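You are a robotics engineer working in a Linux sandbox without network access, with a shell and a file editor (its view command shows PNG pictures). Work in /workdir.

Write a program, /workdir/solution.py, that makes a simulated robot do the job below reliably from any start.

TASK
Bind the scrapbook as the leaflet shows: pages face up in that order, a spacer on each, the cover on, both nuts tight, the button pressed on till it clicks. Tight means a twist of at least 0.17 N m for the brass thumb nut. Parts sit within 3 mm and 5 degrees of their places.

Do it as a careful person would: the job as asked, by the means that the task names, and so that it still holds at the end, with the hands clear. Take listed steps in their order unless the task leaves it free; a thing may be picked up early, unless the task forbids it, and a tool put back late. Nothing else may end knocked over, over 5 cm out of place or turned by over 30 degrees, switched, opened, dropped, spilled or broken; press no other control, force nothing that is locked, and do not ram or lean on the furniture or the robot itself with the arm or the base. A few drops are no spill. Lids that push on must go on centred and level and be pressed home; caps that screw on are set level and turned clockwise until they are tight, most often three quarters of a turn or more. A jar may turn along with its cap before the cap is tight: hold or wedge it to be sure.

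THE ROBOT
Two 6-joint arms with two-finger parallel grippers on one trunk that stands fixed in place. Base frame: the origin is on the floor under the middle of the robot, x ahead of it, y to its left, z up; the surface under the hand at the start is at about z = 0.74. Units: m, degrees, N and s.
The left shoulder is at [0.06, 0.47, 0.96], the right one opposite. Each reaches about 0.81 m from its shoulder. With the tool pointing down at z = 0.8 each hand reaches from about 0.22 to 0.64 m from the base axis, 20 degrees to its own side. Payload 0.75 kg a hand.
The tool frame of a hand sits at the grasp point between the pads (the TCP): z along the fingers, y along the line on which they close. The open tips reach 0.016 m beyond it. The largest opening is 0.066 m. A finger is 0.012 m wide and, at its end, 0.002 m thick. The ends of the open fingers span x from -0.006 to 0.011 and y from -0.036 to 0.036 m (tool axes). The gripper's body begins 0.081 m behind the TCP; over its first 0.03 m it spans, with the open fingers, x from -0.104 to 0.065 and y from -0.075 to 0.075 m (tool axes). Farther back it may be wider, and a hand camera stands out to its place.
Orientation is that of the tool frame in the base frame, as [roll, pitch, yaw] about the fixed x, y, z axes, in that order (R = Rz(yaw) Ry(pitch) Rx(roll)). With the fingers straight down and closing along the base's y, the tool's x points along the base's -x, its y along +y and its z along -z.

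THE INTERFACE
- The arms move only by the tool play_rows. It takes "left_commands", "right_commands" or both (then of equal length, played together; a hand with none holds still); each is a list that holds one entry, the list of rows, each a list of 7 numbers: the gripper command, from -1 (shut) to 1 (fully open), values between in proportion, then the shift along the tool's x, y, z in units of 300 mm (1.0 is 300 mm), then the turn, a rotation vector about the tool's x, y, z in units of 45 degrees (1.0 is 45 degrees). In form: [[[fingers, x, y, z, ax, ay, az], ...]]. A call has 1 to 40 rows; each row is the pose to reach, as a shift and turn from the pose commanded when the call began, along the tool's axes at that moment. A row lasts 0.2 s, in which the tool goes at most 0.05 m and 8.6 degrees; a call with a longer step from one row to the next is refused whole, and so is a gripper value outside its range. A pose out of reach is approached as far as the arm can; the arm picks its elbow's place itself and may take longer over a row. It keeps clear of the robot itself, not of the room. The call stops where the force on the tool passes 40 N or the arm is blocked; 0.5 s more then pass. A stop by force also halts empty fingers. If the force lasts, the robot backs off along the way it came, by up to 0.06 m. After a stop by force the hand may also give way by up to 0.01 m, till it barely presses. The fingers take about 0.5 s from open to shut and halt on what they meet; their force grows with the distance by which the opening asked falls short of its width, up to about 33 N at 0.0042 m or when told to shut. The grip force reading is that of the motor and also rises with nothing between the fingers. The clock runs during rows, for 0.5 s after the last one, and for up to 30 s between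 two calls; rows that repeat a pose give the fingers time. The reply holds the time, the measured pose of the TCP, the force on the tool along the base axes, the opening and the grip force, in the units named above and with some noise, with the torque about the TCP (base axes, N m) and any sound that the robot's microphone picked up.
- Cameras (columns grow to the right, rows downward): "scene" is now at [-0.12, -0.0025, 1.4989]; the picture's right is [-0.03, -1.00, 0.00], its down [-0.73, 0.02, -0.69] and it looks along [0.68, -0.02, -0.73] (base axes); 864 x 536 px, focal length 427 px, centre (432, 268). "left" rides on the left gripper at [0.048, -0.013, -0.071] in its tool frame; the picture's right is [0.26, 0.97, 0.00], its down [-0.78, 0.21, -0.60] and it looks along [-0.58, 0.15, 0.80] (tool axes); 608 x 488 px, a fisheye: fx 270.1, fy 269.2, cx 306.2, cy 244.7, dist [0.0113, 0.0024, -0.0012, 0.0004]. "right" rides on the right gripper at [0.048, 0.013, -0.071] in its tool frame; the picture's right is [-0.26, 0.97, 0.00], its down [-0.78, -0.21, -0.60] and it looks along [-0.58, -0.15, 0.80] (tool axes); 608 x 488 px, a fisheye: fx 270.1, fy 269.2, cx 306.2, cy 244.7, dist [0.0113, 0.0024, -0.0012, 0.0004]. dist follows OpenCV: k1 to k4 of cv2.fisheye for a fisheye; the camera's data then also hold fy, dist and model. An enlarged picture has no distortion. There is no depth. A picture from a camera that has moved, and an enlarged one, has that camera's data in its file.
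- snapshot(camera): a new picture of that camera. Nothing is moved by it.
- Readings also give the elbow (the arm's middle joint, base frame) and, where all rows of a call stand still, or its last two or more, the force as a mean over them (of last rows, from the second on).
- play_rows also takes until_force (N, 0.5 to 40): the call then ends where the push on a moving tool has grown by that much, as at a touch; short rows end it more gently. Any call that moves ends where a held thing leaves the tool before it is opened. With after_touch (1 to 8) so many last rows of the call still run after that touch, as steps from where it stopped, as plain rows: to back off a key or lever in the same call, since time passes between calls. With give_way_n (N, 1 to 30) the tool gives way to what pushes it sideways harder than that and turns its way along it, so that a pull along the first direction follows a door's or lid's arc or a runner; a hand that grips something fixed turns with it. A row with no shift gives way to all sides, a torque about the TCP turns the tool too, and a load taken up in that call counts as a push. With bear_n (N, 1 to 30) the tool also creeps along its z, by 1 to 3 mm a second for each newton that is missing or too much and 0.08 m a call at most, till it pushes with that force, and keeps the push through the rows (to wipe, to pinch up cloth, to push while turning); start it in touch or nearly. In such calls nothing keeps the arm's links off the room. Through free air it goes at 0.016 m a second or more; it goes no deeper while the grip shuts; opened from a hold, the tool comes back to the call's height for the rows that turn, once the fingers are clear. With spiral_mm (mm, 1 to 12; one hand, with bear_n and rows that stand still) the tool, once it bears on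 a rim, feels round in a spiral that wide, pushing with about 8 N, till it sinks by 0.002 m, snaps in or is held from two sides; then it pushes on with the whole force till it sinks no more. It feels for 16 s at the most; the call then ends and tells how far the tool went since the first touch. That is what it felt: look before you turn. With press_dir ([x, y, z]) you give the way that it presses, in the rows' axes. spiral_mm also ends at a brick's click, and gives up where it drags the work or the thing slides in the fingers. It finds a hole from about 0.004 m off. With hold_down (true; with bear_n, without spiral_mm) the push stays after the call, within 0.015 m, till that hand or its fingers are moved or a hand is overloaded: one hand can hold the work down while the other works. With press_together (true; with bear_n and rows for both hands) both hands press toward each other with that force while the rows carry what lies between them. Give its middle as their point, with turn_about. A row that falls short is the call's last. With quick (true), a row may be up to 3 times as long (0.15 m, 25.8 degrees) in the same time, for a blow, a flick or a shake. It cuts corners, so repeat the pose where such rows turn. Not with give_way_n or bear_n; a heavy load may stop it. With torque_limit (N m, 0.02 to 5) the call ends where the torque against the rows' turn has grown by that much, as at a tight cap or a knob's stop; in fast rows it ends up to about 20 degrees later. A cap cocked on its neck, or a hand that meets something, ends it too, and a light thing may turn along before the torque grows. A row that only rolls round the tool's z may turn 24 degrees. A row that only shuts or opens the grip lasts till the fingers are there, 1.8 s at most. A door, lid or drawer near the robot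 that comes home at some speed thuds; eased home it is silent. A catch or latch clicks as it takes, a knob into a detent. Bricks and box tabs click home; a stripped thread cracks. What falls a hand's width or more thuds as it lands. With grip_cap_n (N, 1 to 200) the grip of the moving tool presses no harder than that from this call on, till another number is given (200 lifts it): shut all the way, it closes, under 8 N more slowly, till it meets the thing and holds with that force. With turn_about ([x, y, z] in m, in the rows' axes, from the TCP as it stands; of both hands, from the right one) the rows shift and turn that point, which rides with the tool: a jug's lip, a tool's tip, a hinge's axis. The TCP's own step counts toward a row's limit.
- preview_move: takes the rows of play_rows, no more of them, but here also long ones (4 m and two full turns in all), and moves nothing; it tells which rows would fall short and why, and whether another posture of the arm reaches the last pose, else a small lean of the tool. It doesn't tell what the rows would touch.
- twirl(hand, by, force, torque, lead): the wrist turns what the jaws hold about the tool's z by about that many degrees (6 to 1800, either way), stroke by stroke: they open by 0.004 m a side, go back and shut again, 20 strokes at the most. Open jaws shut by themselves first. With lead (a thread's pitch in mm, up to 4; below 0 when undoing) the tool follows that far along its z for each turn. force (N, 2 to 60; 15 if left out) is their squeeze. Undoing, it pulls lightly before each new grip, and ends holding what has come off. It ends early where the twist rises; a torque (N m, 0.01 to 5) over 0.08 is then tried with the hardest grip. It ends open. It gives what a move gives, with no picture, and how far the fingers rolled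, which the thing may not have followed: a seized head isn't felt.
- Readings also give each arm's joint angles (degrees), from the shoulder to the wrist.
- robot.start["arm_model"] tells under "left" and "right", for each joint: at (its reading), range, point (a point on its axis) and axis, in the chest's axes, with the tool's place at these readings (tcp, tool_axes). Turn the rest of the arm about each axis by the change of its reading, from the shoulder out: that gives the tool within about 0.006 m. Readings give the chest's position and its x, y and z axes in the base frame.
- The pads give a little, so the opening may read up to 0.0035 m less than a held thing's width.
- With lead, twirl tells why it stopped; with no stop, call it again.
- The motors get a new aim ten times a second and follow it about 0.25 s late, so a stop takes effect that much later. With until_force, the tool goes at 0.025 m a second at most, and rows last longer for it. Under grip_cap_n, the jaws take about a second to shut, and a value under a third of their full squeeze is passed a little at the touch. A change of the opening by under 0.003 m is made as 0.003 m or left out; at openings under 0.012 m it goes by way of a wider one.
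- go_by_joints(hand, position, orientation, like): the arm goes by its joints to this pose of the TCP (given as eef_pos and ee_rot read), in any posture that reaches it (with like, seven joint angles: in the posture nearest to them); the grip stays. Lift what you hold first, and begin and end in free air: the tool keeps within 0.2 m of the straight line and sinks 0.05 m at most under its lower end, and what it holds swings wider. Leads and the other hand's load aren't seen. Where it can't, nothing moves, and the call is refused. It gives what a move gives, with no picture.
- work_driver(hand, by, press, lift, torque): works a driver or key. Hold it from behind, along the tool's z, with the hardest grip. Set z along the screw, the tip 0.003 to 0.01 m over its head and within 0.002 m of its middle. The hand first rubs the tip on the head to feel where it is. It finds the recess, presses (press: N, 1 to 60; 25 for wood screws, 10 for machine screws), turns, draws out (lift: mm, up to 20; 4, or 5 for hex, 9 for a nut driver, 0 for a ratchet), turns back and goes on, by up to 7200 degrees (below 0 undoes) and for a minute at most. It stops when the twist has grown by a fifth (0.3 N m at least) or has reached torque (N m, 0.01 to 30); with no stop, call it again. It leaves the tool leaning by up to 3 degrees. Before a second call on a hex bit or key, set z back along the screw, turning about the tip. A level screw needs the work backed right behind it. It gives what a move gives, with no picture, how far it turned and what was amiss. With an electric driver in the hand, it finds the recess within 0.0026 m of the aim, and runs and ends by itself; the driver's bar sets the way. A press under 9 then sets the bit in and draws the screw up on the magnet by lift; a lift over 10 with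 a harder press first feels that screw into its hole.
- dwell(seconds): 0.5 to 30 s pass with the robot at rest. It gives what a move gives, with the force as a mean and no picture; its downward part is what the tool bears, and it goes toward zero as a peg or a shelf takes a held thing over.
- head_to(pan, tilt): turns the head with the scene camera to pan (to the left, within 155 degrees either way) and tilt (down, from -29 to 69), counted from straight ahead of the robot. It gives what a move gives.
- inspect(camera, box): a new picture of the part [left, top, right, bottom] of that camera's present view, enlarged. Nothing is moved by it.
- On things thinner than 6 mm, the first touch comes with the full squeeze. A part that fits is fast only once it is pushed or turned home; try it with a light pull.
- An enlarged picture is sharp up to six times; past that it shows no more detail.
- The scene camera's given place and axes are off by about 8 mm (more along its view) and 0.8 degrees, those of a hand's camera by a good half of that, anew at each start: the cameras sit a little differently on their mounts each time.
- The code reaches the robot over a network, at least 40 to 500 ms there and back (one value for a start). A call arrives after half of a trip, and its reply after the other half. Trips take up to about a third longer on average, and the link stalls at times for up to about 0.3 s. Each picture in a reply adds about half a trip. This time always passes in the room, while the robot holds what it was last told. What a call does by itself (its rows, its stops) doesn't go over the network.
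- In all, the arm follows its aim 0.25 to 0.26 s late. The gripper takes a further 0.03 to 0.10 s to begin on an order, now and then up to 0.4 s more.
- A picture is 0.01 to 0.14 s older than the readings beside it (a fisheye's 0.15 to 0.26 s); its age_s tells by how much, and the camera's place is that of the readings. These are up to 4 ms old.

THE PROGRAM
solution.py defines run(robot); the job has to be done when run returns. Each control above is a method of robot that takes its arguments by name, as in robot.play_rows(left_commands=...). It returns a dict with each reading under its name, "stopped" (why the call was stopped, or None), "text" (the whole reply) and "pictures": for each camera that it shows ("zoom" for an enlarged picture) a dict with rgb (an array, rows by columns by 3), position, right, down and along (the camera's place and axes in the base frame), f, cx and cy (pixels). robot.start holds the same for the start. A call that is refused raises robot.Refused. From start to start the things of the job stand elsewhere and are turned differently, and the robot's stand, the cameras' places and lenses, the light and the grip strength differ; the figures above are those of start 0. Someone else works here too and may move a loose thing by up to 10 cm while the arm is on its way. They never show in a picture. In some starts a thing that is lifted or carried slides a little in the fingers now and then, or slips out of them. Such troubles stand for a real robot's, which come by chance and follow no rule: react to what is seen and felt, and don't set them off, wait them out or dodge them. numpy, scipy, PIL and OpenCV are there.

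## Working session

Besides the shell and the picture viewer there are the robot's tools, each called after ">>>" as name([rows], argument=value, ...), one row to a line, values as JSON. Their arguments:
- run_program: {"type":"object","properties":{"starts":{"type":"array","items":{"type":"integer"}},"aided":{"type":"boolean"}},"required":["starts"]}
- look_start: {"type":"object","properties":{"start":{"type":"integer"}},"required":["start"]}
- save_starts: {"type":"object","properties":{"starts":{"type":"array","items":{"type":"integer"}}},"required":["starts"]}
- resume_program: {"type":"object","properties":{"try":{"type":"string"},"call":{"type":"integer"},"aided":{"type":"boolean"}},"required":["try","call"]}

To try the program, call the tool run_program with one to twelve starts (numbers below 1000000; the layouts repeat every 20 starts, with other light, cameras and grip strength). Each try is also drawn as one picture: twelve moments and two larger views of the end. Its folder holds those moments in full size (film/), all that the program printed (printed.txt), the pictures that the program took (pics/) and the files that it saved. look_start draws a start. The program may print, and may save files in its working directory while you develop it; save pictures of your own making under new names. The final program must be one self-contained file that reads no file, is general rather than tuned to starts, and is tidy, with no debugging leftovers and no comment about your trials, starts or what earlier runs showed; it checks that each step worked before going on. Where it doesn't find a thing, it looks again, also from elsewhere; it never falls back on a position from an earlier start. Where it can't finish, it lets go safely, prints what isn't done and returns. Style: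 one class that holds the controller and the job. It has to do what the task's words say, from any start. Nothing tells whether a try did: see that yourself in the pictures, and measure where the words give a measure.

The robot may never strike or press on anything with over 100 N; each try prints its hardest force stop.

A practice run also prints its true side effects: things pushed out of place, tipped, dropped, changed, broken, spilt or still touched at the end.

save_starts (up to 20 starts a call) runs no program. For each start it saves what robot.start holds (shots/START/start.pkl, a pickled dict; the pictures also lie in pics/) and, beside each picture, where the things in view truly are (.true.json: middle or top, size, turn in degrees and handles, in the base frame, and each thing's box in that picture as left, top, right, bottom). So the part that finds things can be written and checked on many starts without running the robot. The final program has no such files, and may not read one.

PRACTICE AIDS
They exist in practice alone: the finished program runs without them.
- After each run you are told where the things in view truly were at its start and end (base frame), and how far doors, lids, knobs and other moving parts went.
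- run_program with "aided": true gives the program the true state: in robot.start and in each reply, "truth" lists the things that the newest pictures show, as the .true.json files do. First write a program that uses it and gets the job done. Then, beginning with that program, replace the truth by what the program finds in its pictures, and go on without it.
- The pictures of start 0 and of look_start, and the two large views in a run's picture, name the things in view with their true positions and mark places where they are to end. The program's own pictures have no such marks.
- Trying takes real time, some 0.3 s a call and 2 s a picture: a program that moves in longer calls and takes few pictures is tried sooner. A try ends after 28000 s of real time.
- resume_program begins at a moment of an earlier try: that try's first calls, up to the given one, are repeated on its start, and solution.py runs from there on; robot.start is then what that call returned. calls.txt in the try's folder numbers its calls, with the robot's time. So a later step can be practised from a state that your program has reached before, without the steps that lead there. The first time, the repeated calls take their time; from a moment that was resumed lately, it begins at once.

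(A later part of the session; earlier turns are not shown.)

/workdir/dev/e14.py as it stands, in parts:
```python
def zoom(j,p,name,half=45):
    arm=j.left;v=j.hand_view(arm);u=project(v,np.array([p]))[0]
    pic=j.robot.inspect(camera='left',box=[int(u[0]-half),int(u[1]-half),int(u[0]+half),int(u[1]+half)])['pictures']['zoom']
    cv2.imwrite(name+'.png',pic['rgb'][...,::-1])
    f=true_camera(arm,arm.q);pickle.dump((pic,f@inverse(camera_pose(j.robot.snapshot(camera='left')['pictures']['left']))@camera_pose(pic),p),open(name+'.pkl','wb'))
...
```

>>> run_program(starts=[144,145,146,147,148,149,150,151,152,153,154,155])

```text
start 144: the program ran to its end; ended at 1376 s after 790 calls; force stops 0; side effects: none; picture: runs/042_start144/film.png
truly, at the start (base frame, m): green leaf page middle [0.56, 0.33, 0.763], turned -90.0 degrees; spacer strip middle [0.378, -0.136, 0.755], turned -122.0 degrees; red heart page middle [0.56, 0.16, 0.763], turned -90.0 degrees; spacer strip middle [0.364, 0.05, 0.755], turned -81.0 degrees; blue domino page middle [0.41, 0.33, 0.763], turned -90.0 degrees; spacer strip middle [0.441, -0.277, 0.755], turned -113.0 degrees; yellow house page middle [0.56, -0.2, 0.763], turned -90.0 degrees; spacer strip middle [0.41, -0.335, 0.755], turned -87.0 degrees; pink tile page middle [0.41, 0.16, 0.763], turned -90.0 degrees; spacer strip middle [0.428, -0.438, 0.755], turned -42.0 degrees; black front cover middle [0.56, -0.37, 0.763], turned -90.0 degrees; brass thumb nut middle [0.453, 0.06, 0.757], turned 176.0 degrees; brass thumb nut middle [0.43, -0.073, 0.757], turned 0.0 degrees; orange cover button middle [0.456, -0.019, 0.756], turned 9.0 degrees; glue book project board middle [0.485, -0.02, 0.749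], turned -90.0 degrees; back cover with posts middle [0.545, -0.02, 0.788], turned -90.0 degrees
truly, at the end (base frame, m): green leaf page middle [0.533, -0.025, 0.76], turned -91.0 degrees; spacer strip middle [0.534, 0.034, 0.784], turned -90.0 degrees; red heart page middle [0.536, -0.025, 0.771], turned -89.0 degrees; spacer strip middle [0.534, 0.034, 0.762], turned -91.0 degrees; blue domino page middle [0.534, -0.026, 0.782], turned -90.0 degrees; spacer strip middle [0.534, 0.034, 0.795], turned -90.0 degrees; yellow house page middle [0.534, -0.026, 0.793], turned -91.0 degrees; spacer strip middle [0.534, 0.035, 0.806], turned 90.0 degrees; pink tile page middle [0.535, -0.026, 0.804], turned -90.0 degrees; spacer strip middle [0.535, 0.035, 0.773], turned 91.0 degrees; black front cover middle [0.534, -0.026, 0.815], turned -90.0 degrees; brass thumb nut middle [0.504, 0.035, 0.819], turned 147.0 degrees; brass thumb nut middle [0.564, 0.035, 0.819], turned -18.0 degrees; orange cover button middle [0.508, -0.036, 0.818], turned -20.0 degrees
The scrapbook is bound.

start 145: the program ran to its end; ended at 1671 s after 965 calls; force stops 0; side effects: none; picture: runs/042_start145/film.png
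truly, at the start (base frame, m): green leaf page middle [0.51, 0.38, 0.763], turned -90.0 degrees; spacer strip middle [0.275, 0.108, 0.749], turned 0.0 degrees; red heart page middle [0.51, 0.21, 0.763], turned -90.0 degrees; spacer strip middle [0.26, -0.068, 0.744], turned -2.0 degrees; blue domino page middle [0.36, 0.38, 0.763], turned -90.0 degrees; spacer strip middle [0.355, -0.081, 0.755], turned 30.0 degrees; yellow house page middle [0.51, -0.15, 0.763], turned -90.0 degrees; spacer strip middle [0.34, -0.39, 0.755], turned 107.0 degrees; pink tile page middle [0.36, 0.21, 0.763], turned -90.0 degrees; spacer strip middle [0.34, -0.28, 0.755], turned -94.0 degrees; black front cover middle [0.51, -0.32, 0.763], turned -90.0 degrees; brass thumb nut middle [0.389, 0.024, 0.757], turned 95.0 degrees; brass thumb nut middle [0.347, 0.058, 0.757], turned 12.0 degrees; orange cover button middle [0.397, 0.088, 0.756], turned -83.0 degrees; glue book project board middle [0.435, 0.03, 0.749], turned -90.0 degrees; back cover with posts middle [0.495, 0.03, 0.788], turned -90.0 degrees
truly, at the end (base frame, m): green leaf page middle [0.498, 0.024, 0.76], turned -92.0 degrees; spacer strip middle [0.499, 0.083, 0.773], turned 88.0 degrees; red heart page middle [0.498, 0.024, 0.771], turned -92.0 degrees; spacer strip middle [0.499, 0.084, 0.762], turned 88.0 degrees; blue domino page middle [0.497, 0.024, 0.782], turned -92.0 degrees; spacer strip middle [0.499, 0.083, 0.795], turned 88.0 degrees; yellow house page middle [0.498, 0.023, 0.793], turned -92.0 degrees; spacer strip middle [0.5, 0.083, 0.784], turned -92.0 degrees; pink tile page middle [0.497, 0.024, 0.804], turned -91.0 degrees; spacer strip middle [0.5, 0.083, 0.806], turned 88.0 degrees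; black front cover middle [0.497, 0.024, 0.815], turned -91.0 degrees; brass thumb nut middle [0.53, 0.083, 0.819], turned 62.0 degrees; brass thumb nut middle [0.47, 0.084, 0.819], turned -18.0 degrees; orange cover button middle [0.471, 0.014, 0.818], turned -98.0 degrees
The scrapbook is bound.

start 146: the program ran to its end; ended at 1717 s after 811 calls; force stops 1, the hardest at 40 N; side effects: none; picture: runs/042_start146/film.png
truly, at the start (base frame, m): green leaf page middle [0.51, 0.38, 0.763], turned -90.0 degrees; spacer strip middle [0.29, -0.134, 0.755], turned 170.0 degrees; red heart page middle [0.51, 0.21, 0.763], turned -90.0 degrees; spacer strip middle [0.389, -0.081, 0.755], turned -93.0 degrees; blue domino page middle [0.36, 0.38, 0.763], turned -90.0 degrees; spacer strip middle [0.36, -0.23, 0.755], turned -90.0 degrees; yellow house page middle [0.51, -0.15, 0.763], turned -90.0 degrees; spacer strip middle [0.36, -0.285, 0.755], turned -87.0 degrees; pink tile page middle [0.36, 0.21, 0.763], turned -90.0 degrees; spacer strip middle [0.36, -0.34, 0.755], turned -92.0 degrees; black front cover middle [0.51, -0.32, 0.763], turned -90.0 degrees; brass thumb nut middle [0.362, 0.069, 0.757], turned 94.0 degrees; brass thumb nut middle [0.355, 0.013, 0.757], turned 8.0 degrees; orange cover button middle [0.35, -0.03, 0.756], turned -90.0 degrees; glue book project board middle [0.435, 0.03, 0.749], turned -90.0 degrees; back cover with posts middle [0.495, 0.03, 0.788], turned -90.0 degrees
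truly, at the end (base frame, m): green leaf page middle [0.499, 0.023, 0.76], turned -90.0 degrees; spacer strip middle [0.499, 0.081, 0.762], turned -90.0 degrees; red heart page middle [0.499, 0.023, 0.771], turned -89.0 degrees; spacer strip middle [0.498, 0.083, 0.773], turned -89.0 degrees; blue domino page middle [0.498, 0.022, 0.782], turned -90.0 degrees; spacer strip middle [0.499, 0.082, 0.784], turned 91.0 degrees; yellow house page middle [0.5, 0.022, 0.793], turned -90.0 degrees; spacer strip middle [0.499, 0.082, 0.795], turned 90.0 degrees; pink tile page middle [0.499, 0.022, 0.804], turned -90.0 degrees; spacer strip middle [0.498, 0.082, 0.806], turned 90.0 degrees; black front cover middle [0.499, 0.023, 0.815], turned -90.0 degrees; brass thumb nut middle [0.469, 0.082, 0.819], turned 86.0 degrees; brass thumb nut middle [0.529, 0.082, 0.819], turned -14.0 degrees; orange cover button middle [0.473, 0.013, 0.818], turned -89.0 degrees
The scrapbook is bound.

start 147: the program ran to its end; ended at 1834 s after 1034 calls; force stops 0; side effects: none; picture: runs/042_start147/film.png
truly, at the start (base frame, m): green leaf page middle [0.56, 0.33, 0.763], turned -90.0 degrees; spacer strip middle [0.464, -0.144, 0.755], turned -171.0 degrees; red heart page middle [0.56, 0.16, 0.763], turned -90.0 degrees; spacer strip middle [0.348, -0.205, 0.755], turned -179.0 degrees; blue domino page middle [0.41, 0.33, 0.763], turned -90.0 degrees; spacer strip middle [0.41, -0.28, 0.755], turned -90.0 degrees; yellow house page middle [0.56, -0.2, 0.763], turned -90.0 degrees; spacer strip middle [0.41, -0.335, 0.755], turned -87.0 degrees; pink tile page middle [0.41, 0.16, 0.763], turned -90.0 degrees; spacer strip middle [0.393, -0.447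, 0.755], turned 42.0 degrees; black front cover middle [0.56, -0.37, 0.763], turned -90.0 degrees; brass thumb nut middle [0.444, 0.054, 0.757], turned -117.0 degrees; brass thumb nut middle [0.448, -0.041, 0.757], turned -90.0 degrees; orange cover button middle [0.401, 0.041, 0.757], turned 146.0 degrees; glue book project board middle [0.485, -0.02, 0.749], turned -90.0 degrees; back cover with posts middle [0.545, -0.02, 0.788], turned -90.0 degrees
truly, at the end (base frame, m): green leaf page middle [0.532, -0.031, 0.76], turned -88.0 degrees; spacer strip middle [0.53, 0.029, 0.773], turned -88.0 degrees; red heart page middle [0.531, -0.031, 0.771], turned -88.0 degrees; spacer strip middle [0.529, 0.029, 0.784], turned -89.0 degrees; blue domino page middle [0.531, -0.031, 0.782], turned -89.0 degrees; spacer strip middle [0.53, 0.029, 0.795], turned 91.0 degrees; yellow house page middle [0.531, -0.031, 0.793], turned -89.0 degrees; spacer strip middle [0.53, 0.029, 0.806], turned 91.0 degrees; pink tile page middle [0.532, -0.031, 0.804], turned -89.0 degrees; spacer strip middle [0.529, 0.029, 0.762], turned -88.0 degrees; black front cover middle [0.531, -0.031, 0.815], turned -89.0 degrees; brass thumb nut middle [0.5, 0.029, 0.819], turned -145.0 degrees; brass thumb nut middle [0.56, 0.03, 0.819], turned -126.0 degrees; orange cover button middle [0.505, -0.041, 0.818], turned 166.0 degrees
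The scrapbook is bound.

start 148: the program ran to its end; ended at 1365 s after 815 calls; force stops 0; side effects: none; picture: runs/042_start148/film.png
truly, at the start (base frame, m): green leaf page middle [0.51, 0.38, 0.763], turned -90.0 degrees; spacer strip middle [0.36, -0.12, 0.755], turned -88.0 degrees; red heart page middle [0.51, 0.21, 0.763], turned -90.0 degrees; spacer strip middle [0.36, -0.175, 0.755], turned -93.0 degrees; blue domino page middle [0.36, 0.38, 0.763], turned -90.0 degrees; spacer strip middle [0.36, -0.23, 0.755], turned -90.0 degrees; yellow house page middle [0.51, -0.15, 0.763], turned -90.0 degrees; spacer strip middle [0.379, -0.395, 0.755], turned 98.0 degrees; pink tile page middle [0.36, 0.21, 0.763], turned -90.0 degrees; spacer strip middle [0.39, -0.293, 0.755], turned 125.0 degrees; black front cover middle [0.51, -0.32, 0.763], turned -90.0 degrees; brass thumb nut middle [0.402, 0.014, 0.757], turned 45.0 degrees; brass thumb nut middle [0.417, -0.032, 0.757], turned -167.0 degrees; orange cover button middle [0.34, -0.006, 0.756], turned -147.0 degrees; glue book project board middle [0.435, 0.03, 0.749], turned -90.0 degrees; back cover with posts middle [0.495, 0.03, 0.788], turned -90.0 degrees
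truly, at the end (base frame, m): green leaf page middle [0.497, 0.025, 0.76], turned -90.0 degrees; spacer strip middle [0.498, 0.083, 0.773], turned -90.0 degrees; red heart page middle [0.497, 0.024, 0.771], turned -90.0 degrees; spacer strip middle [0.497, 0.084, 0.784], turned -90.0 degrees; blue domino page middle [0.499, 0.023, 0.782], turned -90.0 degrees; spacer strip middle [0.497, 0.084, 0.795], turned 90.0 degrees; yellow house page middle [0.497, 0.024, 0.793], turned -90.0 degrees; pink tile page middle [0.497, 0.024, 0.804], turned -90.0 degrees; spacer strip middle [0.497, 0.084, 0.806], turned -90.0 degrees; black front cover middle [0.497, 0.024, 0.815], turned -90.0 degrees; brass thumb nut middle [0.468, 0.084, 0.819], turned 2.0 degrees; brass thumb nut middle [0.528, 0.084, 0.819], turned 134.0 degrees; orange cover button middle [0.471, 0.014, 0.818], turned -131.0 degrees
The scrapbook is bound.

start 149: the program ran to its end; ended at 1722 s after 913 calls; force stops 0; side effects: none; picture: runs/042_start149/film.png
truly, at the start (base frame, m): green leaf page middle [0.56, 0.28, 0.763], turned -90.0 degrees; spacer strip middle [0.368, -0.218, 0.755], turned 91.0 degrees; red heart page middle [0.56, 0.11, 0.763], turned -90.0 degrees; spacer strip middle [0.41, -0.275, 0.755], turned -93.0 degrees; blue domino page middle [0.41, 0.28, 0.763], turned -90.0 degrees; spacer strip middle [0.352, -0.332, 0.755], turned -88.0 degrees; yellow house page middle [0.56, -0.25, 0.763], turned -90.0 degrees; spacer strip middle [0.377, -0.422, 0.755], turned 4.0 degrees; pink tile page middle [0.41, 0.11, 0.763], turned -90.0 degrees; spacer strip middle [0.448, -0.452, 0.755], turned -48.0 degrees; black front cover middle [0.56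, -0.42, 0.763], turned -90.0 degrees; brass thumb nut middle [0.434, -0.131, 0.757], turned -128.0 degrees; brass thumb nut middle [0.464, 0.01, 0.757], turned -4.0 degrees; orange cover button middle [0.446, -0.06, 0.756], turned 163.0 degrees; glue book project board middle [0.485, -0.07, 0.749], turned -90.0 degrees; back cover with posts middle [0.545, -0.07, 0.788], turned -90.0 degrees
truly, at the end (base frame, m): green leaf page middle [0.54, -0.088, 0.76], turned -91.0 degrees; spacer strip middle [0.541, -0.028, 0.762], turned 89.0 degrees; red heart page middle [0.539, -0.088, 0.771], turned -91.0 degrees; spacer strip middle [0.54, -0.028, 0.773], turned -91.0 degrees; blue domino page middle [0.54, -0.088, 0.782], turned -91.0 degrees; spacer strip middle [0.54, -0.028, 0.784], turned 89.0 degrees; yellow house page middle [0.54, -0.088, 0.793], turned -91.0 degrees; spacer strip middle [0.541, -0.028, 0.795], turned 89.0 degrees; pink tile page middle [0.54, -0.088, 0.804], turned -91.0 degrees; spacer strip middle [0.541, -0.028, 0.806], turned 89.0 degrees; black front cover middle [0.54, -0.088, 0.815], turned -91.0 degrees; brass thumb nut middle [0.571, -0.029, 0.819], turned -172.0 degrees; brass thumb nut middle [0.511, -0.027, 0.819], turned -42.0 degrees; orange cover button middle [0.514, -0.097, 0.818], turned 147.0 degrees
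The scrapbook is bound.

start 150: the program ran to its end; ended at 1723 s after 878 calls; force stops 0; side effects: none; picture: runs/042_start150/film.png
truly, at the start (base frame, m): green leaf page middle [0.56, 0.33, 0.763], turned -90.0 degrees; spacer strip middle [0.347, -0.168, 0.755], turned 93.0 degrees; red heart page middle [0.56, 0.16, 0.763], turned -90.0 degrees; spacer strip middle [0.41, -0.225, 0.755], turned -93.0 degrees; blue domino page middle [0.41, 0.33, 0.763], turned -90.0 degrees; spacer strip middle [0.41, -0.28, 0.755], turned -90.0 degrees; yellow house page middle [0.56, -0.2, 0.763], turned -90.0 degrees; spacer strip middle [0.353, -0.345, 0.755], turned -82.0 degrees; pink tile page middle [0.41, 0.16, 0.763], turned -90.0 degrees; spacer strip middle [0.368, -0.398, 0.755], turned -78.0 degrees; black front cover middle [0.56, -0.37, 0.763], turned -90.0 degrees; brass thumb nut middle [0.466, -0.069, 0.757], turned 92.0 degrees; brass thumb nut middle [0.466, -0.112, 0.757], turned 146.0 degrees; orange cover button middle [0.428, 0.031, 0.756], turned 85.0 degrees; glue book project board middle [0.485, -0.02, 0.749], turned -90.0 degrees; back cover with posts middle [0.545, -0.02, 0.788], turned -90.0 degrees
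truly, at the end (base frame, m): green leaf page middle [0.526, -0.032, 0.76], turned -92.0 degrees; spacer strip middle [0.527, 0.028, 0.762], turned 88.0 degrees; red heart page middle [0.525, -0.032, 0.771], turned -91.0 degrees; spacer strip middle [0.527, 0.028, 0.773], turned -91.0 degrees; blue domino page middle [0.526, -0.031, 0.782], turned -91.0 degrees; spacer strip middle [0.526, 0.029, 0.784], turned 89.0 degrees; yellow house page middle [0.526, -0.032, 0.793], turned -91.0 degrees; spacer strip middle [0.526, 0.029, 0.795], turned 89.0 degrees; pink tile page middle [0.526, -0.031, 0.804], turned -91.0 degrees; spacer strip middle [0.526, 0.028, 0.806], turned 89.0 degrees; black front cover middle [0.525, -0.031, 0.815], turned -92.0 degrees; brass thumb nut middle [0.497, 0.029, 0.819], turned 30.0 degrees; brass thumb nut middle [0.557, 0.028, 0.819], turned 170.0 degrees; orange cover button middle [0.498, -0.04, 0.818], turned 86.0 degrees
The scrapbook is bound.

start 151: the program ran to its end; ended at 1504 s after 820 calls; force stops 0; side effects: none; picture: runs/042_start151/film.png
truly, at the start (base frame, m): green leaf page middle [0.51, 0.38, 0.763], turned -90.0 degrees; spacer strip middle [0.389, -0.12, 0.755], turned -92.0 degrees; red heart page middle [0.51, 0.21, 0.763], turned -90.0 degrees; spacer strip middle [0.36, -0.175, 0.755], turned -93.0 degrees; blue domino page middle [0.36, 0.38, 0.763], turned -90.0 degrees; spacer strip middle [0.36, -0.23, 0.755], turned -90.0 degrees; yellow house page middle [0.51, -0.15, 0.763], turned -90.0 degrees; spacer strip middle [0.36, -0.285, 0.755], turned -87.0 degrees; pink tile page middle [0.36, 0.21, 0.763], turned -90.0 degrees; spacer strip middle [0.309,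 -0.39, 0.755], turned 71.0 degrees; black front cover middle [0.51, -0.32, 0.763], turned -90.0 degrees; brass thumb nut middle [0.404, 0.062, 0.757], turned 177.0 degrees; brass thumb nut middle [0.375, 0.109, 0.757], turned -150.0 degrees; orange cover button middle [0.388, -0.008, 0.756], turned 117.0 degrees; glue book project board middle [0.435, 0.03, 0.749], turned -90.0 degrees; back cover with posts middle [0.495, 0.03, 0.788], turned -90.0 degrees
truly, at the end (base frame, m): green leaf page middle [0.498, 0.014, 0.76], turned -89.0 degrees; spacer strip middle [0.497, 0.073, 0.773], turned -89.0 degrees; red heart page middle [0.499, 0.013, 0.771], turned -89.0 degrees; spacer strip middle [0.498, 0.073, 0.784], turned -89.0 degrees; blue domino page middle [0.499, 0.013, 0.782], turned -89.0 degrees; spacer strip middle [0.497, 0.074, 0.795], turned 91.0 degrees; yellow house page middle [0.498, 0.014, 0.793], turned -89.0 degrees; spacer strip middle [0.498, 0.073, 0.806], turned 91.0 degrees; pink tile page middle [0.499, 0.013, 0.804], turned -89.0 degrees; spacer strip middle [0.498, 0.073, 0.762], turned -89.0 degrees; black front cover middle [0.498, 0.014, 0.815], turned -89.0 degrees; brass thumb nut middle [0.528, 0.074, 0.819], turned 128.0 degrees; brass thumb nut middle [0.468, 0.073, 0.819], turned -179.0 degrees; orange cover button middle [0.472, 0.004, 0.818], turned 107.0 degrees
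The scrapbook is bound.

start 152: the program ran to its end; ended at 1526 s after 783 calls; force stops 0; side effects: none; picture: runs/042_start152/film.png
truly, at the start (base frame, m): green leaf page middle [0.51, 0.38, 0.763], turned -90.0 degrees; spacer strip middle [0.316, -0.127, 0.755], turned -82.0 degrees; red heart page middle [0.51, 0.21, 0.763], turned -90.0 degrees; spacer strip middle [0.36, -0.175, 0.755], turned -93.0 degrees; blue domino page middle [0.36, 0.38, 0.763], turned -90.0 degrees; spacer strip middle [0.318, -0.044, 0.755], turned 126.0 degrees; yellow house page middle [0.51, -0.15, 0.763], turned -90.0 degrees; spacer strip middle [0.36, -0.285, 0.755], turned -87.0 degrees; pink tile page middle [0.36, 0.21, 0.763], turned -90.0 degrees; spacer strip middle [0.392, -0.346, 0.755], turned -65.0 degrees; black front cover middle [0.51, -0.32, 0.763], turned -90.0 degrees; brass thumb nut middle [0.378, 0.087, 0.757], turned 44.0 degrees; brass thumb nut middle [0.35, 0.03, 0.757], turned -90.0 degrees; orange cover button middle [0.403, -0.053, 0.756], turned -169.0 degrees; glue book project board middle [0.435, 0.03, 0.749], turned -90.0 degrees; back cover with posts middle [0.495, 0.03, 0.788], turned -90.0 degrees
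truly, at the end (base frame, m): green leaf page middle [0.499, 0.017, 0.76], turned -89.0 degrees; spacer strip middle [0.498, 0.077, 0.773], turned -89.0 degrees; red heart page middle [0.498, 0.017, 0.771], turned -89.0 degrees; spacer strip middle [0.498, 0.077, 0.784], turned -89.0 degrees; blue domino page middle [0.498, 0.017, 0.782], turned -89.0 degrees; spacer strip middle [0.498, 0.077, 0.762], turned -89.0 degrees; yellow house page middle [0.498, 0.017, 0.793], turned -89.0 degrees; spacer strip middle [0.498, 0.077, 0.795], turned 91.0 degrees; pink tile page middle [0.5, 0.017, 0.804], turned -89.0 degrees; spacer strip middle [0.498, 0.077, 0.806], turned 91.0 degrees; black front cover middle [0.498, 0.017, 0.815], turned -90.0 degrees; brass thumb nut middle [0.468, 0.076, 0.819], turned 28.0 degrees; brass thumb nut middle [0.528, 0.078, 0.819], turned -109.0 degrees; orange cover button middle [0.472, 0.007, 0.818], turned 162.0 degrees
The scrapbook is bound.

start 153: the program ran to its end; ended at 1651 s after 968 calls; force stops 0; side effects: none; picture: runs/042_start153/film.png
truly, at the start (base frame, m): green leaf page middle [0.56, 0.33, 0.763], turned -90.0 degrees; spacer strip middle [0.338, -0.151, 0.755], turned -31.0 degrees; red heart page middle [0.56, 0.16, 0.763], turned -90.0 degrees; spacer strip middle [0.462, -0.242, 0.755], turned -12.0 degrees; blue domino page middle [0.41, 0.33, 0.763], turned -90.0 degrees; spacer strip middle [0.356, -0.288, 0.755], turned -91.0 degrees; yellow house page middle [0.56, -0.2, 0.763], turned -90.0 degrees; spacer strip middle [0.41, -0.335, 0.755], turned -87.0 degrees; pink tile page middle [0.41, 0.16, 0.763], turned -90.0 degrees; spacer strip middle [0.439, -0.446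, 0.755], turned -148.0 degrees; black front cover middle [0.56, -0.37, 0.763], turned -90.0 degrees; brass thumb nut middle [0.426, 0.057, 0.757], turned -5.0 degrees; brass thumb nut middle [0.401, -0.068, 0.757], turned 119.0 degrees; orange cover button middle [0.403, -0.128, 0.756], turned 63.0 degrees; glue book project board middle [0.485, -0.02, 0.749], turned -90.0 degrees; back cover with posts middle [0.545, -0.02, 0.788], turned -90.0 degrees
truly, at the end (base frame, m): green leaf page middle [0.537, -0.031, 0.76], turned -89.0 degrees; spacer strip middle [0.535, 0.029, 0.762], turned 91.0 degrees; red heart page middle [0.536, -0.032, 0.771], turned -89.0 degrees; spacer strip middle [0.536, 0.029, 0.784], turned 91.0 degrees; blue domino page middle [0.536, -0.031, 0.782], turned -89.0 degrees; spacer strip middle [0.536, 0.028, 0.795], turned 91.0 degrees; yellow house page middle [0.537, -0.031, 0.793], turned -89.0 degrees; spacer strip middle [0.536, 0.028, 0.806], turned 91.0 degrees; pink tile page middle [0.535, -0.031, 0.804], turned -90.0 degrees; spacer strip middle [0.536, 0.028, 0.773], turned 91.0 degrees; black front cover middle [0.536, -0.032, 0.815], turned -89.0 degrees; brass thumb nut middle [0.506, 0.028, 0.819], turned -39.0 degrees; brass thumb nut middle [0.566, 0.029, 0.819], turned 103.0 degrees; orange cover button middle [0.51, -0.042, 0.818], turned 95.0 degrees
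The scrapbook is bound.

start 154: the program ran to its end; ended at 1600 s after 882 calls; force stops 0; side effects: none; picture: runs/042_start154/film.png
truly, at the start (base frame, m): green leaf page middle [0.56, 0.33, 0.763], turned -90.0 degrees; spacer strip middle [0.364, 0.045, 0.755], turned 62.0 degrees; red heart page middle [0.56, 0.16, 0.763], turned -90.0 degrees; spacer strip middle [0.446, -0.259, 0.755], turned 61.0 degrees; blue domino page middle [0.41, 0.33, 0.763], turned -90.0 degrees; spacer strip middle [0.344, -0.445, 0.755], turned 109.0 degrees; yellow house page middle [0.56, -0.2, 0.763], turned -90.0 degrees; spacer strip middle [0.41, -0.335, 0.755], turned -87.0 degrees; pink tile page middle [0.41, 0.16, 0.763], turned -90.0 degrees; spacer strip middle [0.41, -0.39, 0.755], turned -92.0 degrees; black front cover middle [0.56, -0.37, 0.763], turned -90.0 degrees; brass thumb nut middle [0.42, -0.064, 0.757], turned -170.0 degrees; brass thumb nut middle [0.403, -0.122, 0.757], turned 73.0 degrees; orange cover button middle [0.463, -0.1, 0.756], turned 116.0 degrees; glue book project board middle [0.485, -0.02, 0.749], turned -90.0 degrees; back cover with posts middle [0.545, -0.02, 0.788], turned -90.0 degrees
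truly, at the end (base frame, m): green leaf page middle [0.534, -0.033, 0.76], turned -91.0 degrees; spacer strip middle [0.536, 0.027, 0.762], turned 89.0 degrees; red heart page middle [0.534, -0.033, 0.771], turned -91.0 degrees; spacer strip middle [0.535, 0.028, 0.784], turned 89.0 degrees; blue domino page middle [0.534, -0.033, 0.782], turned -91.0 degrees; spacer strip middle [0.535, 0.027, 0.773], turned -91.0 degrees; yellow house page middle [0.535, -0.033, 0.793], turned -91.0 degrees; spacer strip middle [0.536, 0.027, 0.795], turned 89.0 degrees; pink tile page middle [0.535, -0.033, 0.804], turned -91.0 degrees; spacer strip middle [0.535, 0.027, 0.806], turned 89.0 degrees; black front cover middle [0.534, -0.033, 0.815], turned -91.0 degrees; brass thumb nut middle [0.505, 0.028, 0.819], turned 170.0 degrees; brass thumb nut middle [0.565, 0.027, 0.819], turned 70.0 degrees; orange cover button middle [0.508, -0.043, 0.818], turned 85.0 degrees
The scrapbook is bound.

start 155: the program ran to its end; ended at 1573 s after 848 calls; force stops 0; side effects: none; picture: runs/042_start155/film.png
truly, at the start (base frame, m): green leaf page middle [0.51, 0.38, 0.763], turned -90.0 degrees; spacer strip middle [0.305, -0.088, 0.755], turned 128.0 degrees; red heart page middle [0.51, 0.21, 0.763], turned -90.0 degrees; spacer strip middle [0.36, -0.175, 0.755], turned -93.0 degrees; blue domino page middle [0.36, 0.38, 0.763], turned -90.0 degrees; spacer strip middle [0.274, -0.322, 0.749], turned 179.0 degrees; yellow house page middle [0.51, -0.15, 0.763], turned -90.0 degrees; spacer strip middle [0.342, -0.255, 0.755], turned 12.0 degrees; pink tile page middle [0.36, 0.21, 0.763], turned -90.0 degrees; spacer strip middle [0.36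, -0.34, 0.755], turned -92.0 degrees; black front cover middle [0.51, -0.32, 0.763], turned -90.0 degrees; brass thumb nut middle [0.373, 0.082, 0.757], turned -45.0 degrees; brass thumb nut middle [0.392, 0.033, 0.757], turned -7.0 degrees; orange cover button middle [0.384, -0.052, 0.756], turned 113.0 degrees; glue book project board middle [0.435, 0.03, 0.749], turned -90.0 degrees; back cover with posts middle [0.495, 0.03, 0.788], turned -90.0 degrees
truly, at the end (base frame, m): green leaf page middle [0.498, 0.025, 0.76], turned -88.0 degrees; spacer strip middle [0.496, 0.085, 0.773], turned -87.0 degrees; red heart page middle [0.498, 0.025, 0.771], turned -87.0 degrees; spacer strip middle [0.495, 0.085, 0.784], turned -87.0 degrees; blue domino page middle [0.498, 0.025, 0.782], turned -87.0 degrees; spacer strip middle [0.496, 0.084, 0.762], turned 93.0 degrees; yellow house page middle [0.499, 0.025, 0.793], turned -87.0 degrees; spacer strip middle [0.496, 0.085, 0.795], turned 93.0 degrees; pink tile page middle [0.498, 0.025, 0.804], turned -87.0 degrees; spacer strip middle [0.495, 0.085, 0.806], turned 93.0 degrees; black front cover middle [0.499, 0.025, 0.815], turned -87.0 degrees; brass thumb nut middle [0.466, 0.083, 0.819], turned -58.0 degrees; brass thumb nut middle [0.526, 0.087, 0.819], turned -42.0 degrees; orange cover button middle [0.474, 0.013, 0.818], turned 116.0 degrees
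The scrapbook is bound.
```

```bash
cd /workdir; cp solution.py dev/final_042.py; cp -r src dev/src_c12b; ls runs/042_start148 runs/042_start148/film; sed -n 100,104p runs/042_start148/calls.txt | cut -c1-250; cut -d' ' -f4- runs/042_start*/calls.txt | sed 's/[0-9]\+//g' | cut -c1-90 | sort | uniq -c | sort -rn | head -12
```

```text
runs/042_start148:
calls.txt
film
film.png
pics
printed.txt
solution.py

runs/042_start148/film:
00_0s.png
01_43s.png
02_100s.png
03_146s.png
04_231s.png
05_318s.png
06_491s.png
07_675s.png
08_833s.png
09_978s.png
10_1210s.png
11_1365s.png
100 199.0 s play_rows
101 200.0 s play_rows
102 201.6 s play_rows
103 202.8 s play_rows
104 207.2 s play_rows
   8966 play_rows
   1342 snapshot
    187 inspect
     12 head_to
```

View /workdir/runs/042_start148/film.png

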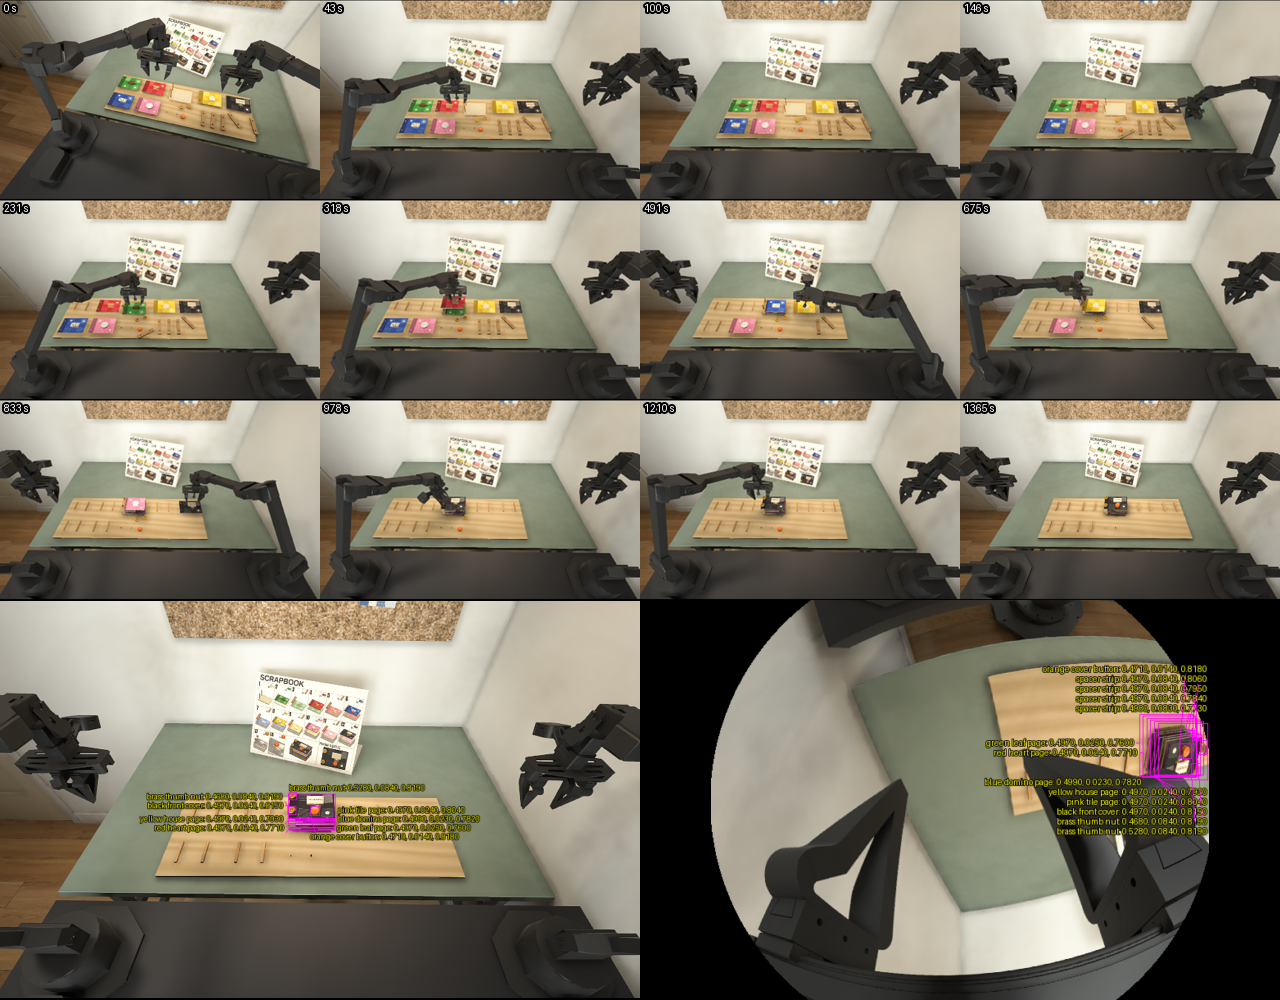

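```bash
cd /workdir; cat > dev/ends.py <<'E'
"""contact sheet of the last survey's book in each try of a batch"""
import sys,glob,cv2,numpy as np,json
ims=[]
for run in sorted(glob.glob(f'runs/{sys.argv[1]}_start*')):
    Z=sorted(glob.glob(run+'/pics/*zoom.png'),key=lambda f:int(f.split('/')[-1].split('_')[0]))
    best=None
    for k in (2,3):
        pass
    A=[cv2.imread(f) for f in Z[-2:]];m=np.hstack(A)
    o=(m[...,2]>150)&(m[...,1]<.5*m[...,2])&(m[...,1]>.2*m[...,2])&(m[...,0]<.25*m[...,2])
    y,x=np.unravel_index(cv2.blur(o.astype(np.float32),(15,15)).argmax(),o.shape)
    m=cv2.copyMakeBorder(m,200,200,200,200,cv2.BORDER_CONSTANT);c=m[y+200-80:y+200+130,x+200-125:x+200+115]
    c=cv2.resize(c,None,fx=1.4,fy=1.4,interpolation=cv2.INTER_CUBIC);cv2.putText(c,run[-3:],(4,18),0,.6,(0,0,0),2);ims.append(c)
while len(ims)%4: ims.append(ims[0]*0)
cv2.imwrite('/tmp/ends.png',np.vstack([np.hstack(ims[i:i+4]) for i in range(0,len(ims),4)]))
E
python3 dev/ends.py 042; ls runs/042_start148/pics | head -3; for s in 144 145 146 147 148 149 150 151 152 153 154 155; do echo -n "$s: "; awk '$4=="inspect"{if($1!=p+1)printf "%d ",$2; p=$1}' runs/042_start$s/calls.txt; echo; done
```

```text
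000_left.json
000_left.png
000_right.json
144: 4 176 222 1331 1375 
145: 4 221 266 356 391 1670 
146: 5 205 1715 
147: 5 191 236 1784 1833 
148: 4 165 628 1364 
149: 5 156 203 482 826 909 1672 1721 
150: 5 158 205 1587 1634 1678 1721 
151: 5 179 608 1503 
152: 5 147 1524 
153: 4 213 253 1566 1612 1650 
154: 5 184 226 1518 1563 1599 
155: 5 145 192 238 320 980 1527 1572 
```

View /tmp/ends.png

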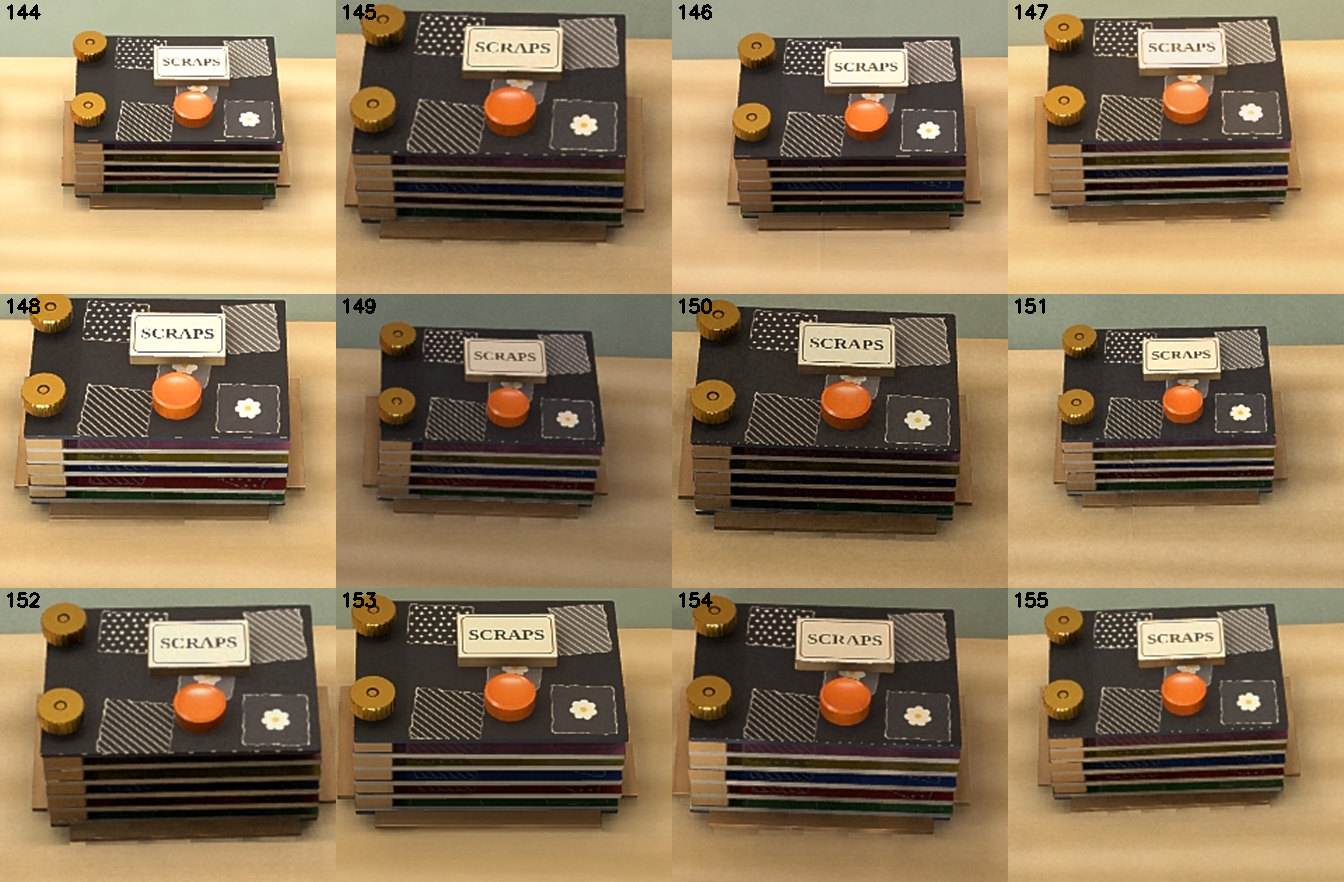

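```bash
cd /workdir; cat > dev/events.py <<'E'
"""for each mid-job survey: the hand picture before it and the survey"""
import sys,glob,cv2,numpy as np
rows=[]
for spec in sys.argv[2:]:
    s,t=spec.split(':');run=f'runs/{sys.argv[1]}_start{s}';C=[l.split() for l in open(run+'/calls.txt') if l[0].isdigit()]
    shots=[c for c in C if c[3] in('snapshot','inspect')];P=[f for f in sorted(glob.glob(run+'/pics/*.png'),key=lambda f:int(f.split('/')[-1].split('_')[0])) if not f.split('/')[-1].startswith('000')]
    assert len(P)==len(shots),(len(P),len(shots))
    k=[i for i,c in enumerate(shots) if c[3]=='inspect' and int(float(c[1]))==int(t)][0]
    h=[cv2.resize(cv2.imread(P[i]),(274,220)) for i in (k-3,k-2,k-1)];m=np.hstack([cv2.imread(P[i]) for i in (k,k+1)])
    r=np.hstack(h+[cv2.resize(m,(710,220))]);cv2.putText(r,spec+' '+' '.join(shots[i][1] for i in (k-3,k-2,k-1)),(4,18),0,.6,(0,255,255),2);rows.append(r)
cv2.imwrite('/tmp/ev.png',np.vstack(rows))
E
python3 dev/events.py 042 148:628 149:482 149:826 149:909 151:608 155:320 155:980
```

```text
(no output)
```

View /tmp/ev.png

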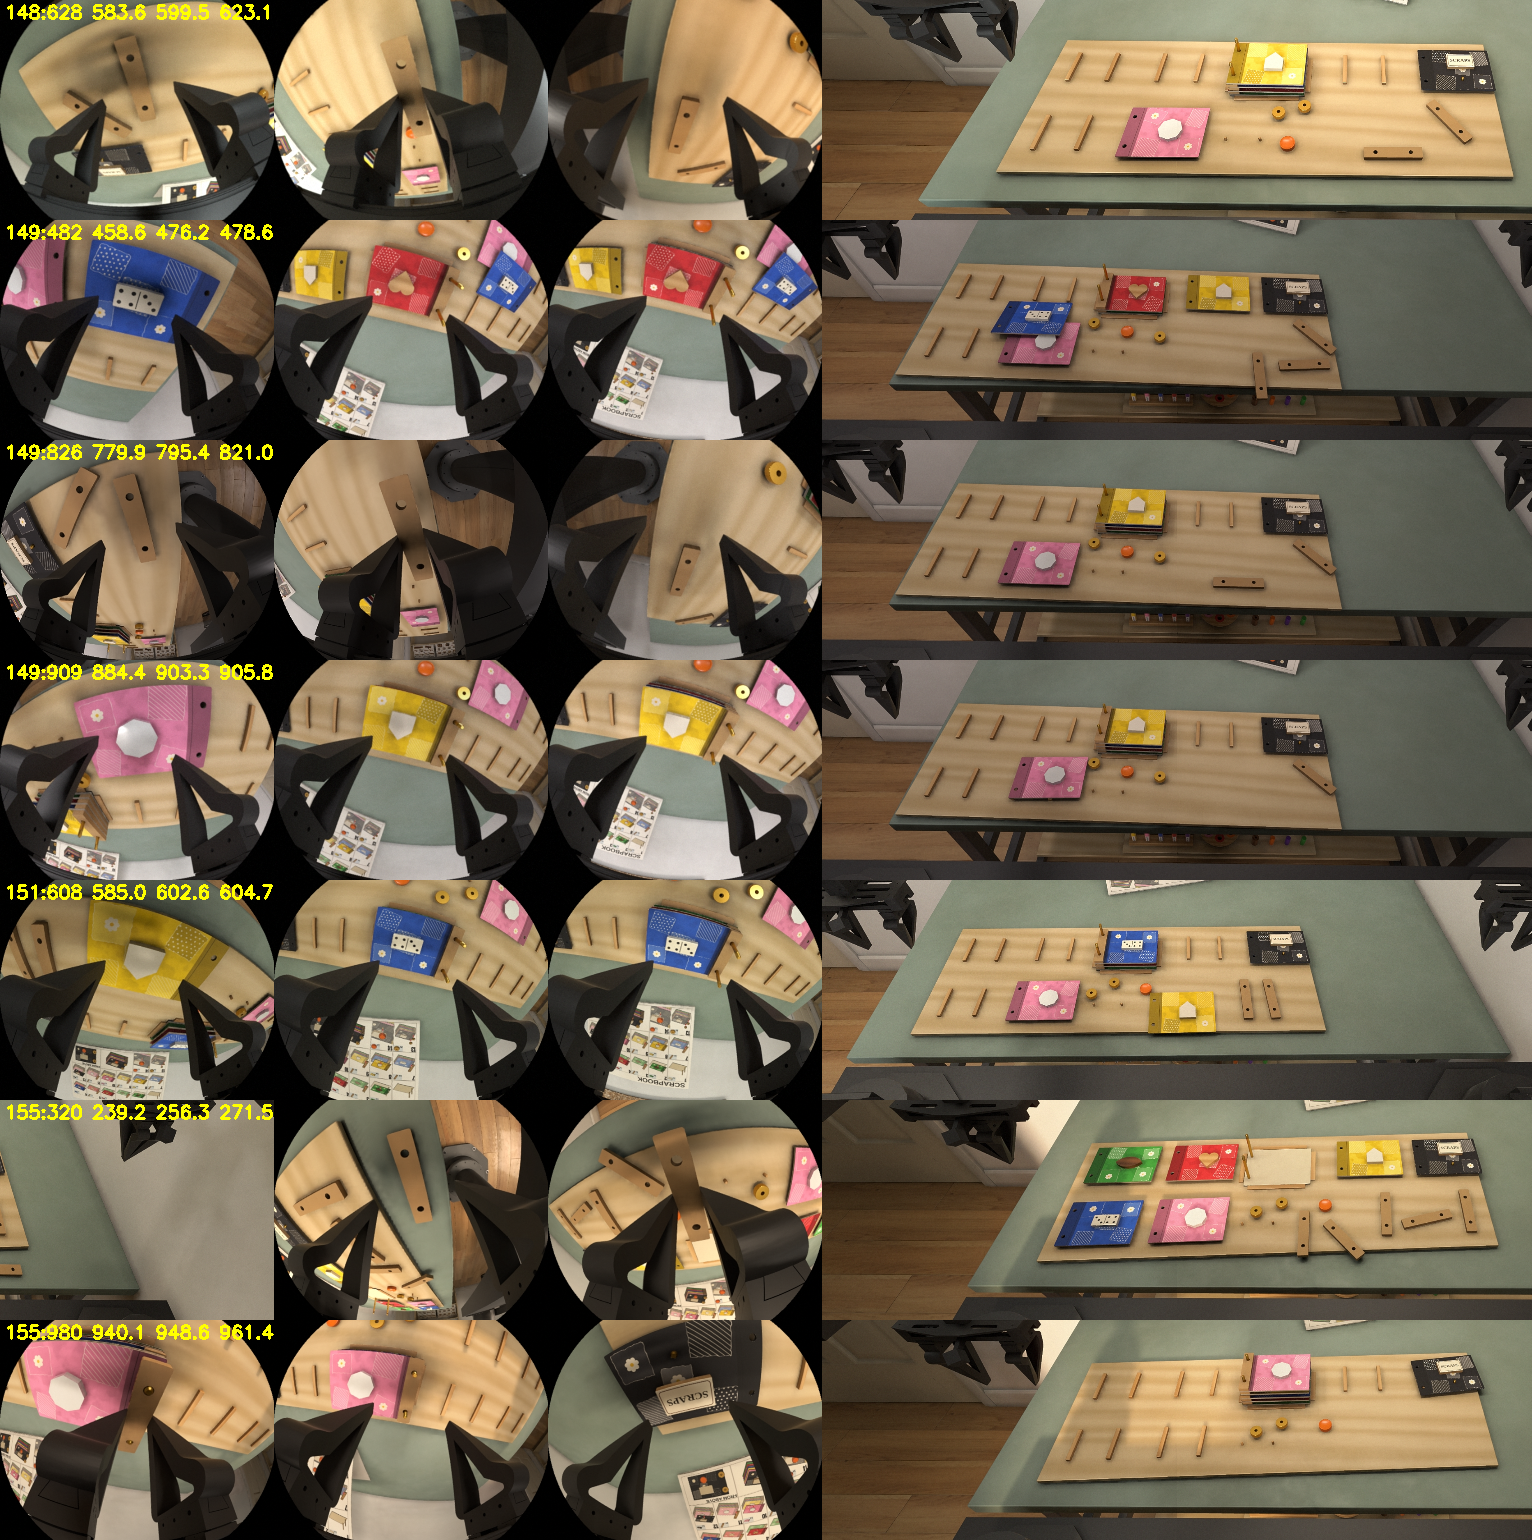

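```bash
cd /workdir; cat dev/g3.py; cat dev/f2.py; cat dev/nutseq.py | head -20
```

```text
import hashlib
def nuts_truth(j): return sorted([x for x in j.robot.truth if 'nut' in x['name'] and x['centre'][2]>.8],key=lambda x:x['centre'][0])
class Dropper(Wrap):
    drop=None
    def play_rows(s,**kw):
        if s.drop and 'left_commands' in kw:
            s.drop[0]-=1
            if s.drop[0]<0:
                w=s.drop[1];s.drop=None;rows=kw['left_commands'][0];top=max(1,min(len(rows)-2,30));row=int(RNG.integers(top//3 if top>10 else 0,top))
                while len(rows)<row+8: rows.append(list(rows[-1]))
                for r in rows[row:row+4]: r[0]=2*min(w+.008,OPEN)/OPEN-1
                log('DROP',s.n+1,'row',row,'of',len(rows))
        return Wrap.__getattr__(s,'play_rows')(**kw)
class Test(Dev):
    def slip_over(j,tips,depth):
        k=j.left.load.kind;done=j.__dict__.setdefault('dropped',[]);key=(k,j.wanted[k])
        if key not in done:
            done.append(key)
            if RNG.random()<ODDS.get(k,ODDS['sheet']): j.robot.drop=[int(RNG.choice([0,0,0,0,1,2] if k in SHEETS else [0,1,1,2,2,3,4,5])),WIDTHS[k]];log('will drop',k)
        ok=Dev.slip_over(j,tips,depth);j.robot.drop=None;return ok
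    def probe(j,i,seat,plan):
        arm,pad=j.left,pose((PAD/2,0,0));j.straddle(seat,.75*PAD)
        def tw(turn):
            j.play((arm,[(arm.aim@turn,1)]),hold=1);return -np.dot(j.reply['left_moment'],arm.read[:3,2])
        fr=np.mean([tw(pose(turn=(0,0,3*DEG))) for _ in range(3)]);j.set_grip(arm,0);out=''
        for _ in range(plan):
            t=tw(pad@pose(turn=(0,0,4*DEG))@inverse(pad));N=nuts_truth(j);out+=' %.0f/%s'%((t-fr)*1e3,'%.0f'%N[i]['yaw'] if len(N)==2 else '?')
        log('PROBE',i,out,'sag %.1f'%(j.sag(seat)*1e3));j.let_go(arm,LOOSE)
    def press_button(j):
        Dev.press_button(j)
        seats=[j.book@pose((SPINE,y,j.stack+NUT[1])) for y in(-HOLE_OFFSET,HOLE_OFFSET)]
        for i in RNG.permutation(2): j.probe(i,seats[i],8)
    def mark(j,name):
        Dev.mark(j,name)
        if name==WHEN:
            b=j.measure_book();log('REMEASURE',name,None if b is None else twist_of(inverse(j.book@pose((SPINE,0,0)))@b@pose((SPINE,0,0)))*(1e3,1e3,1e3,57,57,57))
    def survey(j):
        if j.robot.t>2300: raise Unfinished('time')
        return Dev.survey(j)
    def clear_up(j): pass
def run(robot):
    global RNG,ODDS,WHEN
    h=int(hashlib.md5(robot.start['pictures']['scene']['rgb'].tobytes()).hexdigest(),16);RNG=np.random.default_rng(h%10**9)
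    board=[x for x in robot.start['truth'] if 'board' in x['name']][0]['centre']
    ODDS=dict(sheet=.22,spacer=.12,nut=.45,button=.3)
    WHEN=RNG.choice(['s12','s15','s34','s37','s48','s56','s59','nuts'])
    j=Test(Dropper(robot));j.bind();j.mark('end');log(j.faults)
def run(robot):
    j=Dev(Wrap(robot));j.bind();j.mark('end');log(j.faults)
import sys,json,re,bisect
for run in sys.argv[1:]:
    TR=[json.loads(l) for l in open(run+'/truth.txt')];N=[t[0] for t in TR]
    def st(n):
        T=TR[max(0,bisect.bisect_right(N,n)-1)][2]
        C=[x for x in T if 'front cover' in x['name']]
        return ' '.join('%.0f/%.2f'%(x['yaw'],(x['centre'][2]+x['foot_top_z'][1]-.0065)*500-800) for x in sorted([x for x in T if 'nut' in x['name'] and x['centre'][2]>.81],key=lambda x:x['centre'][0]))+' cover %s'%([round(v*1e3) for v in C[0]['centre']+C[0]['foot_top_z']]+[C[0]['yaw']] if C else '')
    print(run);L=open(run+'/out.txt').read().split('\n');prev=None
    for i,l in enumerate(L):
        m=re.match(r'(\d+)\s+(tighten|stroke)(.*)',l)
        if m and (m[2]=='tighten' or 'stroke' not in L[i+1]+L[i+2]):
            print('  ',m[1],m[2],st(int(m[1])),re.sub(r'\.\d?','',re.sub(r'\s+',' ',m[3][m[3].index('['):])) if m[2]=='tighten' else '')
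        if 'HEARD' in l and int(l.split()[1])>560: print(l[:100])
```

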